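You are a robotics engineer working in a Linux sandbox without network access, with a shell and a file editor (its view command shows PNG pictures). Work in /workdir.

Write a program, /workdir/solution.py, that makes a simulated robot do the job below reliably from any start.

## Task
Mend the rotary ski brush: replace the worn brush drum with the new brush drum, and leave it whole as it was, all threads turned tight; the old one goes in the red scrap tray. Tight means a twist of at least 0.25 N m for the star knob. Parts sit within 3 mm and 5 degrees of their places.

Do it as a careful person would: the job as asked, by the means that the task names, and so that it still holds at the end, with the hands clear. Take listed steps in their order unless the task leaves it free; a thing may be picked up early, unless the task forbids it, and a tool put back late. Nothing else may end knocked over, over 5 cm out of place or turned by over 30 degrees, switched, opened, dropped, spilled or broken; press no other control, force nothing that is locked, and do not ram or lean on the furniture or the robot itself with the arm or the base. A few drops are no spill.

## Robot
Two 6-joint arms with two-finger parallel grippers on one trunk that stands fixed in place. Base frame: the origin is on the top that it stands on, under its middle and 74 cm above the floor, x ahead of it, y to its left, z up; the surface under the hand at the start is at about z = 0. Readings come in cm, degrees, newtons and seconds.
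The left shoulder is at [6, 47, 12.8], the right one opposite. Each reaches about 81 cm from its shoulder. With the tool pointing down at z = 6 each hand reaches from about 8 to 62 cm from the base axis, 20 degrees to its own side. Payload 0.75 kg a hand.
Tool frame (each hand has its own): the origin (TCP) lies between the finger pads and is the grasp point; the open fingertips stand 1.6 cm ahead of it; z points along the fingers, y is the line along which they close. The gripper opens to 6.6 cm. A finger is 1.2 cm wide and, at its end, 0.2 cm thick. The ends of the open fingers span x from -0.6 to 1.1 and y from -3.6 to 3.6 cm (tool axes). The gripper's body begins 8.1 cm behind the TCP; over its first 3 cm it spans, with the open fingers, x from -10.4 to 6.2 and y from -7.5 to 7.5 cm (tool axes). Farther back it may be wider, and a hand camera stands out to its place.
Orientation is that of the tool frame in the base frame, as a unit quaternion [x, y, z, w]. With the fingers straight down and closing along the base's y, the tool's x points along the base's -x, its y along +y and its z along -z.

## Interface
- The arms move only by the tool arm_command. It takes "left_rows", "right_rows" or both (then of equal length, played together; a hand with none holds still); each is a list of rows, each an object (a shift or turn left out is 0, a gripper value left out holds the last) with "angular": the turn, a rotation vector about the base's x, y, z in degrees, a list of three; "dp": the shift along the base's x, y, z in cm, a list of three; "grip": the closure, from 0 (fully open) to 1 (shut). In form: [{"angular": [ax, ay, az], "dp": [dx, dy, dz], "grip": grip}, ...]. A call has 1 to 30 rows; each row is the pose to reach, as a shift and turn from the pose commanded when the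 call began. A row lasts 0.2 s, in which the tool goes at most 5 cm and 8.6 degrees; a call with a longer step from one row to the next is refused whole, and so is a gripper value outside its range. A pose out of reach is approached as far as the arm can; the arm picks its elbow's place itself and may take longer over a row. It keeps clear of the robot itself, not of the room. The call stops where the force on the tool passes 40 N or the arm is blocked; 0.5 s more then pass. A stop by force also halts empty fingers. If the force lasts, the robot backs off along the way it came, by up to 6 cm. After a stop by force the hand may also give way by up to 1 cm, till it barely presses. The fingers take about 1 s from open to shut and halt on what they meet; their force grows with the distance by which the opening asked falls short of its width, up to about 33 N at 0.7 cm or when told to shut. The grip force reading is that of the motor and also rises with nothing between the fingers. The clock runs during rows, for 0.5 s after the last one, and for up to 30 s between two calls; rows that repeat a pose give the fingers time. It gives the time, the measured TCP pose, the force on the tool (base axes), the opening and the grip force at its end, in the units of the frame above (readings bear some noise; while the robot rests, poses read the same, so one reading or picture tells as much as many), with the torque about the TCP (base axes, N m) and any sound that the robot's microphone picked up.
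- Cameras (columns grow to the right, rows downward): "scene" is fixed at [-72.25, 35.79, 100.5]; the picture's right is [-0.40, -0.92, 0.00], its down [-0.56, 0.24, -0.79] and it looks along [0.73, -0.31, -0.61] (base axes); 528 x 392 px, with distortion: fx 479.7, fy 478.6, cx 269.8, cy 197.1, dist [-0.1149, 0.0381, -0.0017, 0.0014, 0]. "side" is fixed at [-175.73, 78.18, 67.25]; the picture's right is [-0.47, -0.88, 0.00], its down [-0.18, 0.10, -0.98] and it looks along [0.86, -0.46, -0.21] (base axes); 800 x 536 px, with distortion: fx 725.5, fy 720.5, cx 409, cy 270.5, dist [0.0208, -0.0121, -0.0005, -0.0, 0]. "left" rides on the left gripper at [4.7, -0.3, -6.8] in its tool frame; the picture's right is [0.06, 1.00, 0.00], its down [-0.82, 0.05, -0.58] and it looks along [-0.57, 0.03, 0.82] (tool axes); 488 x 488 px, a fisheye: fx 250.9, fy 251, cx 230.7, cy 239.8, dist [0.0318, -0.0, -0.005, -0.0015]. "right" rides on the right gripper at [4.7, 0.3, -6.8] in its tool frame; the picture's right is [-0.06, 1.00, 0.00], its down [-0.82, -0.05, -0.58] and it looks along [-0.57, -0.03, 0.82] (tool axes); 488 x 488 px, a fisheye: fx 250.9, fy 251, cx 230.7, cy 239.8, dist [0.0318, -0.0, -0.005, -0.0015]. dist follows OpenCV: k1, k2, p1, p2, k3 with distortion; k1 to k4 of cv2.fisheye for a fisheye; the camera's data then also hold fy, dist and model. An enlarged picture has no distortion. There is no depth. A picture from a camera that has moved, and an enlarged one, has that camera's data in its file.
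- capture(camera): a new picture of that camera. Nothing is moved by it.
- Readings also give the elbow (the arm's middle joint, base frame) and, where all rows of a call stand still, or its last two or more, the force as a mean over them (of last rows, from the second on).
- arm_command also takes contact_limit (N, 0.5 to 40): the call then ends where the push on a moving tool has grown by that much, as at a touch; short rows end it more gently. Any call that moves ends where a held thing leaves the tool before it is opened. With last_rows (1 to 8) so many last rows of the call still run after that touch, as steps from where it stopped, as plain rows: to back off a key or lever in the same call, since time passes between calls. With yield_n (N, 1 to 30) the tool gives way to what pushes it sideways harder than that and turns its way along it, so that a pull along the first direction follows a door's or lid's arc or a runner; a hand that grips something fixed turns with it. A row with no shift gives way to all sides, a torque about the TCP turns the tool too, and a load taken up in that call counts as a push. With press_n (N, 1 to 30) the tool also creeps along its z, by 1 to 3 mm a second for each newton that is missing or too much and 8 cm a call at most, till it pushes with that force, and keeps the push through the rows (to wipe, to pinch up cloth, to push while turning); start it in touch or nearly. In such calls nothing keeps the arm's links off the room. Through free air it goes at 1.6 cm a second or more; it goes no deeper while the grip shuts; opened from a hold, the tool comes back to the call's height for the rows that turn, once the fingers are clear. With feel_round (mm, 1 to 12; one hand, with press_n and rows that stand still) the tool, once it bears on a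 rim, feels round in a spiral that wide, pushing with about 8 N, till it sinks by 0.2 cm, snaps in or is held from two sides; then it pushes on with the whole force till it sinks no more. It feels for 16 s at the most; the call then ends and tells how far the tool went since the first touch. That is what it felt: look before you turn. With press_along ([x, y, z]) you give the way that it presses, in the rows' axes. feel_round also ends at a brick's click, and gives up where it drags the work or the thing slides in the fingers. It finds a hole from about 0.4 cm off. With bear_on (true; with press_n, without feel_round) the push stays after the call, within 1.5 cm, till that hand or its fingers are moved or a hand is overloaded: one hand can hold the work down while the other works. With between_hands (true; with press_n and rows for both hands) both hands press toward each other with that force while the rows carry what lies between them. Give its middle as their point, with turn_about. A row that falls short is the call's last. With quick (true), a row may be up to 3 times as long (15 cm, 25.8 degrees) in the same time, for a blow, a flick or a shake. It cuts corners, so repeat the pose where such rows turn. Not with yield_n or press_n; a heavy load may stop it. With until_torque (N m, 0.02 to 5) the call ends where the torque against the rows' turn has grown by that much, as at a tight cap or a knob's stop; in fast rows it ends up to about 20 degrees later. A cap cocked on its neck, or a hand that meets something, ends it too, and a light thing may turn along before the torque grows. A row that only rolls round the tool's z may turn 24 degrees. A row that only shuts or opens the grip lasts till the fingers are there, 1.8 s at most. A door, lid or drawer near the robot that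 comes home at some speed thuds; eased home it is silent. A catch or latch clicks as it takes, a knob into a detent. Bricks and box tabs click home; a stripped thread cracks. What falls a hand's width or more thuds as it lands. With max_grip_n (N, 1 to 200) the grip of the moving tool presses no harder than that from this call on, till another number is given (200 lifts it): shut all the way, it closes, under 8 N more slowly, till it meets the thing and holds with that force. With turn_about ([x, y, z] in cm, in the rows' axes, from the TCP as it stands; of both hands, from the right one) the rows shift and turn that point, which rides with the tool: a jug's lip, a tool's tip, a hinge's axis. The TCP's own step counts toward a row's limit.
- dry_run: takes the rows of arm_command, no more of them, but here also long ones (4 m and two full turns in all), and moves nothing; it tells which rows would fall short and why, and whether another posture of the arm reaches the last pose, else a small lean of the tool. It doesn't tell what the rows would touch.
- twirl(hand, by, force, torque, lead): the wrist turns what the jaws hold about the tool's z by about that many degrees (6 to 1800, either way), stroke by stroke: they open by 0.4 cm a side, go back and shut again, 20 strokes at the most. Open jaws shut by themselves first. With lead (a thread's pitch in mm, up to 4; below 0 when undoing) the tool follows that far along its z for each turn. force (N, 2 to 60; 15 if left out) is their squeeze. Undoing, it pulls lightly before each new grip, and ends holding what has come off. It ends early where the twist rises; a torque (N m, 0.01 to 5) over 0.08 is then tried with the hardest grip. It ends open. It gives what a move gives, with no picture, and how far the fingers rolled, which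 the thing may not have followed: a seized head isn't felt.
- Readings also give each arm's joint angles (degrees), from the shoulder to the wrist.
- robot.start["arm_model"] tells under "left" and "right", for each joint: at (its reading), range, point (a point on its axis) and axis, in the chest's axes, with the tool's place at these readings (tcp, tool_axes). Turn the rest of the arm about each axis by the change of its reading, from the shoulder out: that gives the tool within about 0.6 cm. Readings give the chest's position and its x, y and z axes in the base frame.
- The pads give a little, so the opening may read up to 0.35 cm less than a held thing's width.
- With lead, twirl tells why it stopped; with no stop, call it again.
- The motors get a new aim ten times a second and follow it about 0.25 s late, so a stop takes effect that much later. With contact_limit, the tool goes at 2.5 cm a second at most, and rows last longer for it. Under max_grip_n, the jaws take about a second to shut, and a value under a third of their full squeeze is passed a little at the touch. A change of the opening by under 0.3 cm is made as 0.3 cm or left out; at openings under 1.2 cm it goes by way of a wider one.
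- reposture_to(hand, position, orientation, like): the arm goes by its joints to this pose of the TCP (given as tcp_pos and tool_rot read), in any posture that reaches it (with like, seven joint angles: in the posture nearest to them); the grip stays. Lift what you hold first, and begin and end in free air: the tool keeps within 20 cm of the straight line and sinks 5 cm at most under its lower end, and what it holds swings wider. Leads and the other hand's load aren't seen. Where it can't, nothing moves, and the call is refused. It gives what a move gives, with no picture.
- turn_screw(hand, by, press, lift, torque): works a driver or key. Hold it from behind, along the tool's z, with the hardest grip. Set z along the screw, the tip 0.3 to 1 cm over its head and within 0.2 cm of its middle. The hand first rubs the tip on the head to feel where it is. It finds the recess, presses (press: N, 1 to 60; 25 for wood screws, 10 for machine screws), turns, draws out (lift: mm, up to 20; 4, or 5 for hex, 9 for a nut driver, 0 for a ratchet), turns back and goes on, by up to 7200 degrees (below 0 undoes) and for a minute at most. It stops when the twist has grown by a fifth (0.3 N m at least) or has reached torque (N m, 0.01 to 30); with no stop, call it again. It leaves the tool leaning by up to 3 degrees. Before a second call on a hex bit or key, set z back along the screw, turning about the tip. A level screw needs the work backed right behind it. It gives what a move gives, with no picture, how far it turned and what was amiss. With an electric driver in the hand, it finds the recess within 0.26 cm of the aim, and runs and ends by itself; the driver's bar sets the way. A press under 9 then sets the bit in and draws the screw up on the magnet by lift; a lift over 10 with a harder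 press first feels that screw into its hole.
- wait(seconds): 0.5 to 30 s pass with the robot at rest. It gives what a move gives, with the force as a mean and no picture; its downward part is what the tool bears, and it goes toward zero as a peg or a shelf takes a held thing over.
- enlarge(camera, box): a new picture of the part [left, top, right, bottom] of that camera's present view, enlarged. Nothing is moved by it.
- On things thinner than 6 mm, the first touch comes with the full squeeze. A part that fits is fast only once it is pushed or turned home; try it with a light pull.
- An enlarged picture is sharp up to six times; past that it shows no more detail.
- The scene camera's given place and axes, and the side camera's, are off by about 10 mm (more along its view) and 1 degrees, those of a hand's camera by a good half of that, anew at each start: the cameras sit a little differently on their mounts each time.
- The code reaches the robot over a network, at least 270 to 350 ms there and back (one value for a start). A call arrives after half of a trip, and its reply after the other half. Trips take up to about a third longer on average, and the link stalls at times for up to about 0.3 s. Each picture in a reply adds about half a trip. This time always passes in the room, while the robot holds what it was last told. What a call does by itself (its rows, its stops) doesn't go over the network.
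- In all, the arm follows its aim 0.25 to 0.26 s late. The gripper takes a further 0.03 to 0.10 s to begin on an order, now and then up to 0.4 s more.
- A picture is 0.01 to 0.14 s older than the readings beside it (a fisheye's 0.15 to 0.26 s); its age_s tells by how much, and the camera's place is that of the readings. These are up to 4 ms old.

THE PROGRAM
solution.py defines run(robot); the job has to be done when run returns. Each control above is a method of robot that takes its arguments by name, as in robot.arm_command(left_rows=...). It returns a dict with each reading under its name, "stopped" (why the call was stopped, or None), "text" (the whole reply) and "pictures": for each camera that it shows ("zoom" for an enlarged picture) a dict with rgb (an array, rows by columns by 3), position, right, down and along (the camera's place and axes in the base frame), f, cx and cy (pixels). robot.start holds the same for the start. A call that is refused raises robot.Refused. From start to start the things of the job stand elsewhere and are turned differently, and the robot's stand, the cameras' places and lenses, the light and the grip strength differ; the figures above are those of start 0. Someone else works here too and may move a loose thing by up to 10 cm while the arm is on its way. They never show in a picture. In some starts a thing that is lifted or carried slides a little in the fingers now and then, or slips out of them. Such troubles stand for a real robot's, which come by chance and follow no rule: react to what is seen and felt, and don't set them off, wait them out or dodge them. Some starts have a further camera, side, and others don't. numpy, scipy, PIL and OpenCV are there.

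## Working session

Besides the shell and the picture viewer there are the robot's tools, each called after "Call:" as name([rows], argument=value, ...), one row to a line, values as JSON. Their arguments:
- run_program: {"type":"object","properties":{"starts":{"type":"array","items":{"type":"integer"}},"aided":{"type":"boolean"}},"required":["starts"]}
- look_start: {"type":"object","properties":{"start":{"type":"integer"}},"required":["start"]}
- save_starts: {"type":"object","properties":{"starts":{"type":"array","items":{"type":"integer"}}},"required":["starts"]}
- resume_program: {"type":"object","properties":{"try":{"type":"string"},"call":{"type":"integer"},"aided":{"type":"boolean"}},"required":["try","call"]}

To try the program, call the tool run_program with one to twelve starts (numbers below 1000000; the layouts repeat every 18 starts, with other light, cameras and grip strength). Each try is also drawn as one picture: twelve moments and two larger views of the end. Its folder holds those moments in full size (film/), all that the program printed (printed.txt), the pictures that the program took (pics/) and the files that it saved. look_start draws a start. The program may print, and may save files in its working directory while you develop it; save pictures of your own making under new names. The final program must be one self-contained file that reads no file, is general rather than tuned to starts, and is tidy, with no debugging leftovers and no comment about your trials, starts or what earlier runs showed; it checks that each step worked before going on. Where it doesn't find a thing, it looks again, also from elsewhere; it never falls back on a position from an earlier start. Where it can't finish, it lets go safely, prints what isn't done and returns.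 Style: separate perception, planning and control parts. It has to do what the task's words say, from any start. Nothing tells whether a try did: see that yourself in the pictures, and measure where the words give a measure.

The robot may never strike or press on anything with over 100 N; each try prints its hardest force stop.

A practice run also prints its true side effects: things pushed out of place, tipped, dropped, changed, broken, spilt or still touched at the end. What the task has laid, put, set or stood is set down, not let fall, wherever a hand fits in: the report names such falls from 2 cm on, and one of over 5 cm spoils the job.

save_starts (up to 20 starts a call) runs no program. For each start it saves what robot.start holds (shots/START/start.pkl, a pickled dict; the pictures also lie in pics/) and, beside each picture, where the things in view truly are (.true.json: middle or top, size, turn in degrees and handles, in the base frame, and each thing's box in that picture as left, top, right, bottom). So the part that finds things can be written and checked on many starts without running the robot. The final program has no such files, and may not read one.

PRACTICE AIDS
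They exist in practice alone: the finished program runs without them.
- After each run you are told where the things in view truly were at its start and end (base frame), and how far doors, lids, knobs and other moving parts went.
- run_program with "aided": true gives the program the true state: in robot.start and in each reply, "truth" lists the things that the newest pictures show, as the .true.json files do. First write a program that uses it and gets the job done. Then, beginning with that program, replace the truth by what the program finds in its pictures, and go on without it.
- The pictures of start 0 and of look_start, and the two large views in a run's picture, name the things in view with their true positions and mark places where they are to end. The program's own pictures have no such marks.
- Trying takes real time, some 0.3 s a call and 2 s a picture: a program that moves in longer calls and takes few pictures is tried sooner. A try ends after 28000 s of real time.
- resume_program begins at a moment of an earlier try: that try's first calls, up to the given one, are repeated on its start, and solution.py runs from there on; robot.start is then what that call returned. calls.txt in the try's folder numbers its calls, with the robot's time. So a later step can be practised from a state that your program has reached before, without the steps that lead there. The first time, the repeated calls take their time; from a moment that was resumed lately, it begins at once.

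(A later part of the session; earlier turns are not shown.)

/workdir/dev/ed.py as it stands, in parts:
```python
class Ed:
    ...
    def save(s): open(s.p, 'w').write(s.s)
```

View /workdir/dev/ends_063.png

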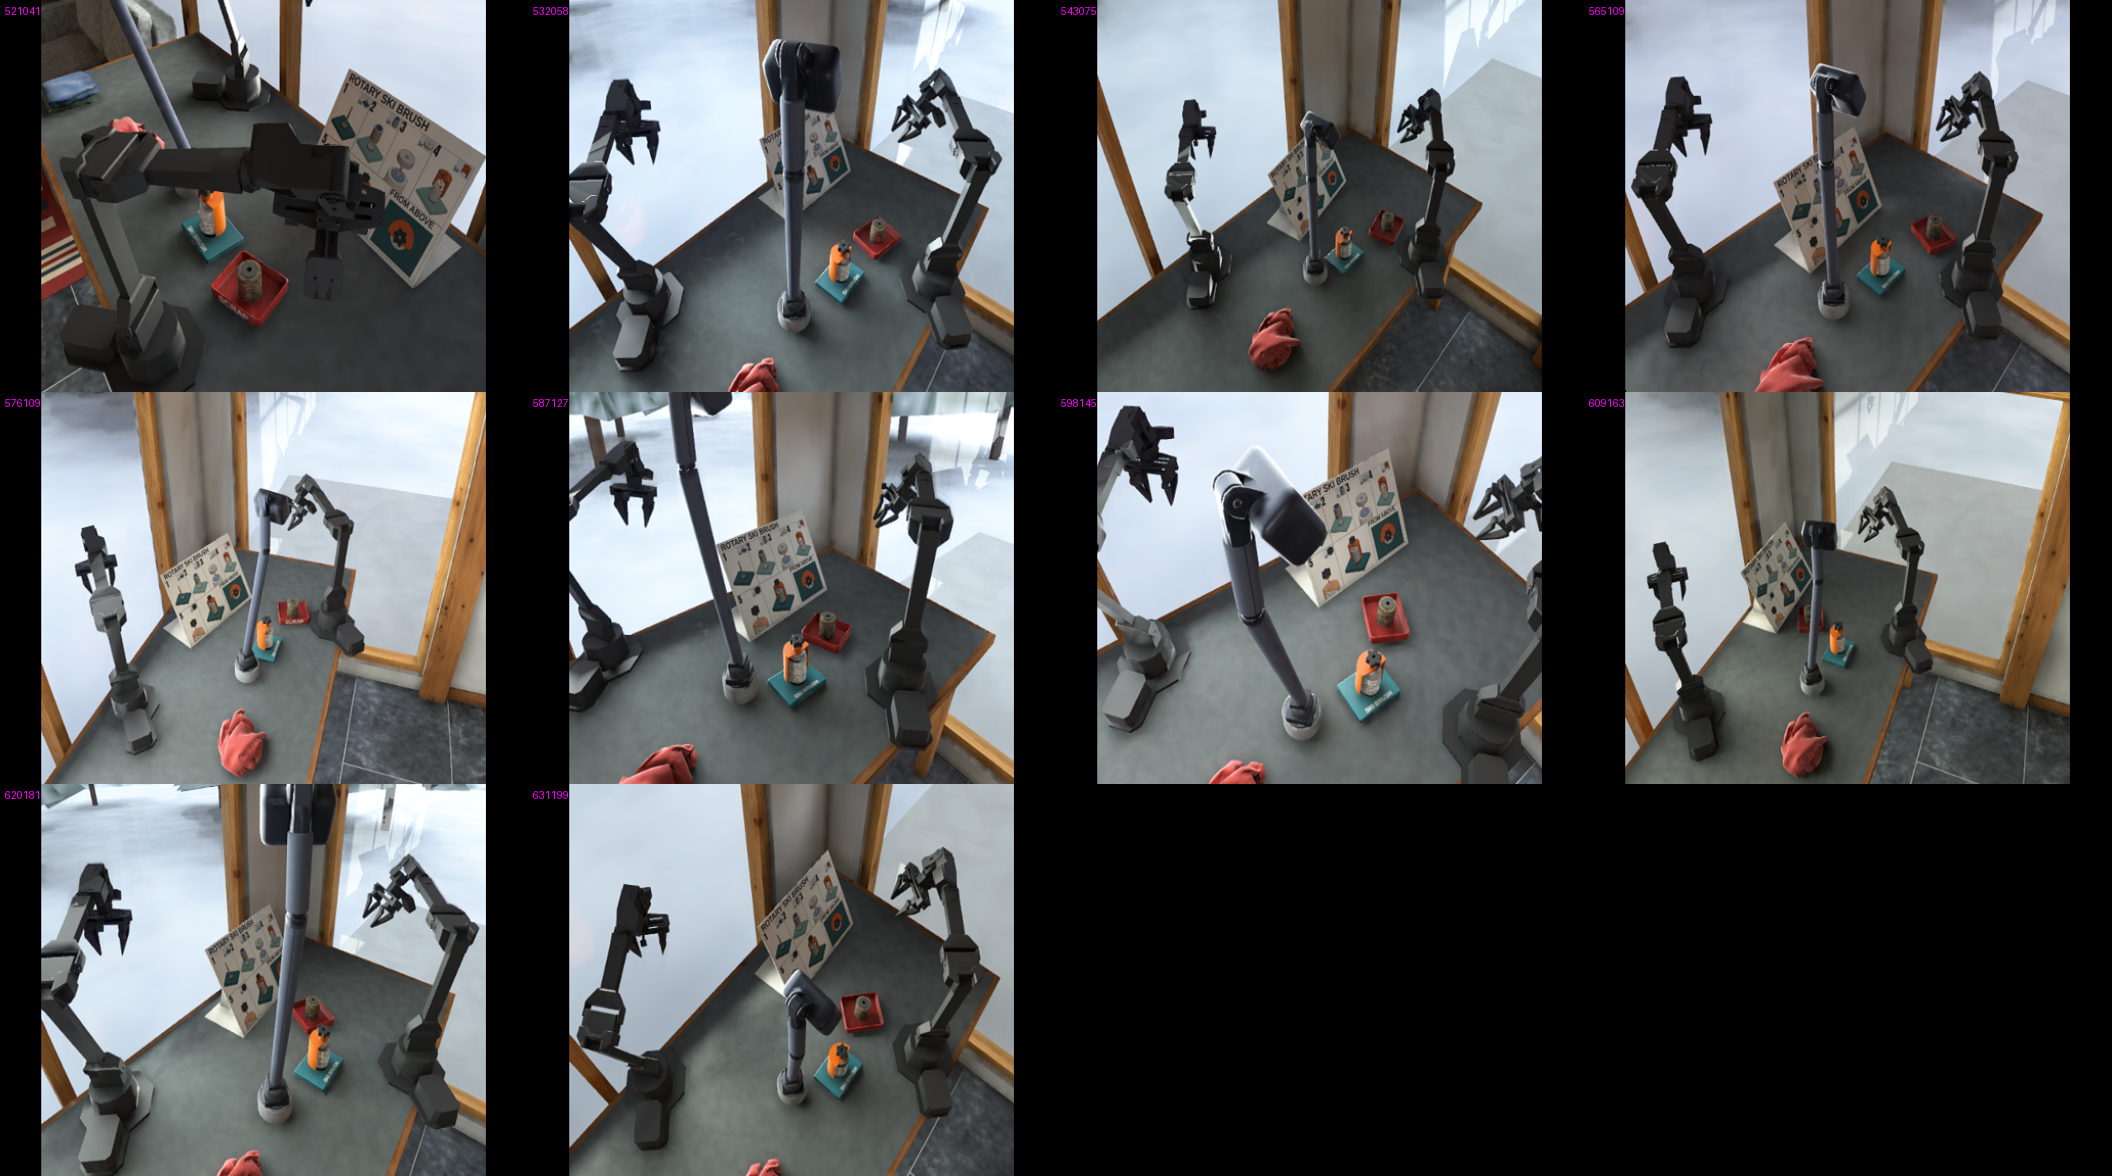

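```bash
cd /workdir && grep -n -i "disc" solution.py | head -30; ls runs/063_start587127/pics | sed -n '1,400p' | tr '\n' ' ' | cut -c1-2500
```

```text
3:The star knob, the dust guard and the clamp disc come off the shaft and are parked on the top. The worn drum is set
543:DISC = Part("clamp disc", circle(2.17, 1.17, 60) + circle(0.51, 1.2, 20), 1.2, 0, (0, 0, 2.2, 1.2),
548:PARTS = (KNOB, GUARD, DISC, WORN_DRUM, NEW_DRUM)
601:          fallen(DISC, DISC.outline.at(along_x(DISC, 0)), 27, 1.5)]
667:        self.stack = [WORN_DRUM, DISC, GUARD, KNOB]         # what sits on the shaft, from below
1919:                ("take off the clamp disc", lambda: self.remove(DISC)),
1922:                ("fit the clamp disc", lambda: self.fit(DISC)),
000_left.json 000_left.png 000_right.json 000_right.png 000_scene.json 000_scene.png 000_side.json 000_side.png 002_right.json 002_right.png 005_right.json 005_right.png 008_right.json 008_right.png 012_zoom.json 012_zoom.png 016_zoom.json 016_zoom.png 018_zoom.json 018_zoom.png 021_zoom.json 021_zoom.png 023_zoom.json 023_zoom.png 026_zoom.json 026_zoom.png 028_zoom.json 028_zoom.png 031_zoom.json 031_zoom.png 033_zoom.json 033_zoom.png 037_zoom.json 037_zoom.png 041_zoom.json 041_zoom.png 044_zoom.json 044_zoom.png 045_zoom.json 045_zoom.png 052_zoom.json 052_zoom.png 078_zoom.json 078_zoom.png 101_zoom.json 101_zoom.png 123_zoom.json 123_zoom.png 151_zoom.json 151_zoom.png 173_zoom.json 173_zoom.png 183_zoom.json 183_zoom.png 186_zoom.json 186_zoom.png 187_zoom.json 187_zoom.png 201_zoom.json 201_zoom.png 209_zoom.json 209_zoom.png 212_zoom.json 212_zoom.png 213_zoom.json 213_zoom.png 228_zoom.json 228_zoom.png 237_zoom.json 237_zoom.png 241_zoom.json 241_zoom.png 242_zoom.json 242_zoom.png 255_zoom.json 255_zoom.png 258_zoom.json 258_zoom.png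 268_zoom.json 268_zoom.png 271_zoom.json 271_zoom.png 272_zoom.json 272_zoom.png 279_zoom.json 279_zoom.png 290_zoom.json 290_zoom.png 292_zoom.json 292_zoom.png 317_zoom.json 317_zoom.png 318_zoom.json 318_zoom.png 322_zoom.json 322_zoom.png 333_zoom.json 333_zoom.png 335_zoom.json 335_zoom.png 350_zoom.json 350_zoom.png 351_zoom.json 351_zoom.png 355_zoom.json 355_zoom.png 365_zoom.json 365_zoom.png 367_zoom.json 367_zoom.png 381_zoom.json 381_zoom.png 386_zoom.json 386_zoom.png 387_zoom.json 387_zoom.png 390_zoom.json 390_zoom.png 391_zoom.json 391_zoom.png 394_zoom.json 394_zoom.png 404_zoom.json 404_zoom.png 406_zoom.json 406_zoom.png 420_zoom.json 420_zoom.png 421_zoom.json 421_zoom.png 426_zoom.json 426_zoom.png 446_zoom.json 446_zoom.png 465_zoom.json 465_zoom.png 469_zoom.json 469_zoom.png 486_zoom.json 486_zoom.png 510_zoom.json 510_zoom.png 520_zoom.json 520_zoom.png 538_zoom.json 538_zoom.png 539_zoom.json 539_zoom.png 542_zoom.json 542_zoom.png 543_zoom.json 543_zoom.png 
```

```bash
cd /workdir && python3 - <<'EOF'
from PIL import Image, ImageDraw
ns=[237,241,242,255,258,350,351,355,365,367,381,386]
out=Image.new('RGB',(400*4,400*3))
for k,n in enumerate(ns):
    im=Image.open(f'runs/063_start587127/pics/{n}_zoom.png').convert('RGB').resize((400,400))
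    ImageDraw.Draw(im).text((5,5),str(n),fill=(255,0,255))
    out.paste(im,(400*(k%4),400*(k//4)))
out.save('dev/disc_063.png')
EOF
```

```text
(no output)
```

View /workdir/dev/disc_063.png

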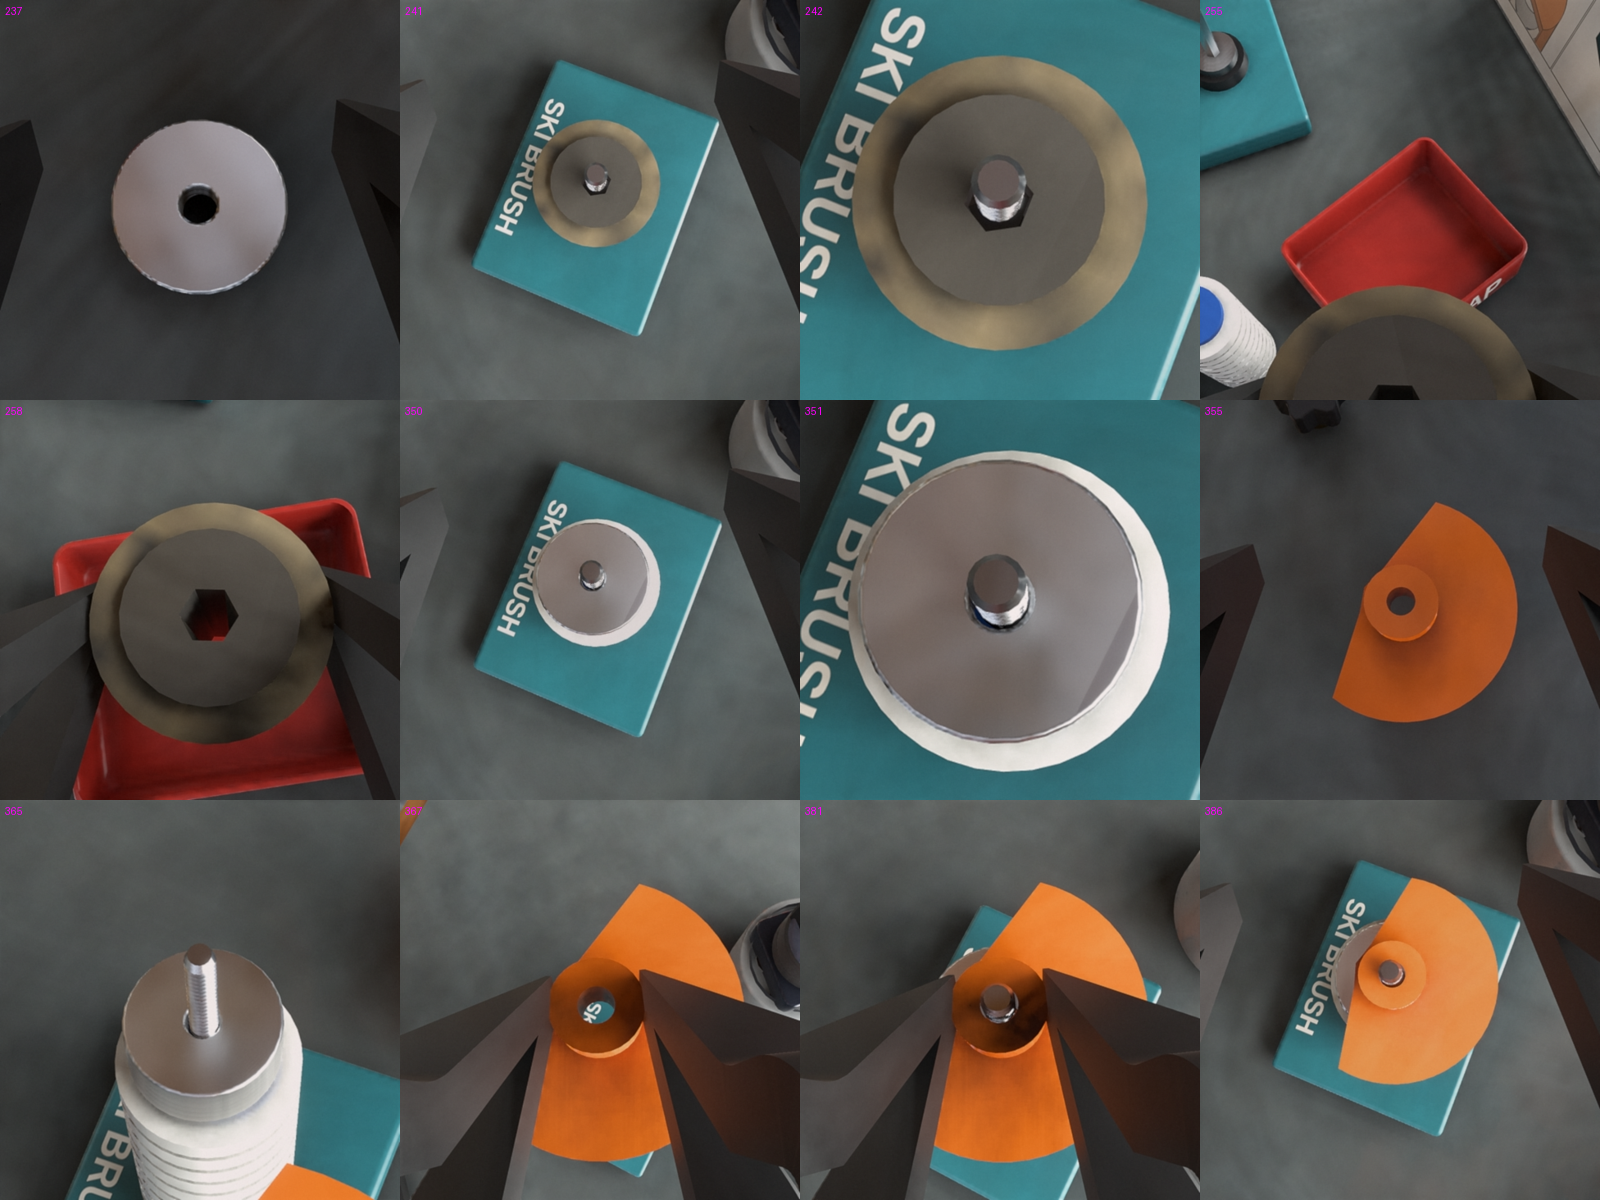

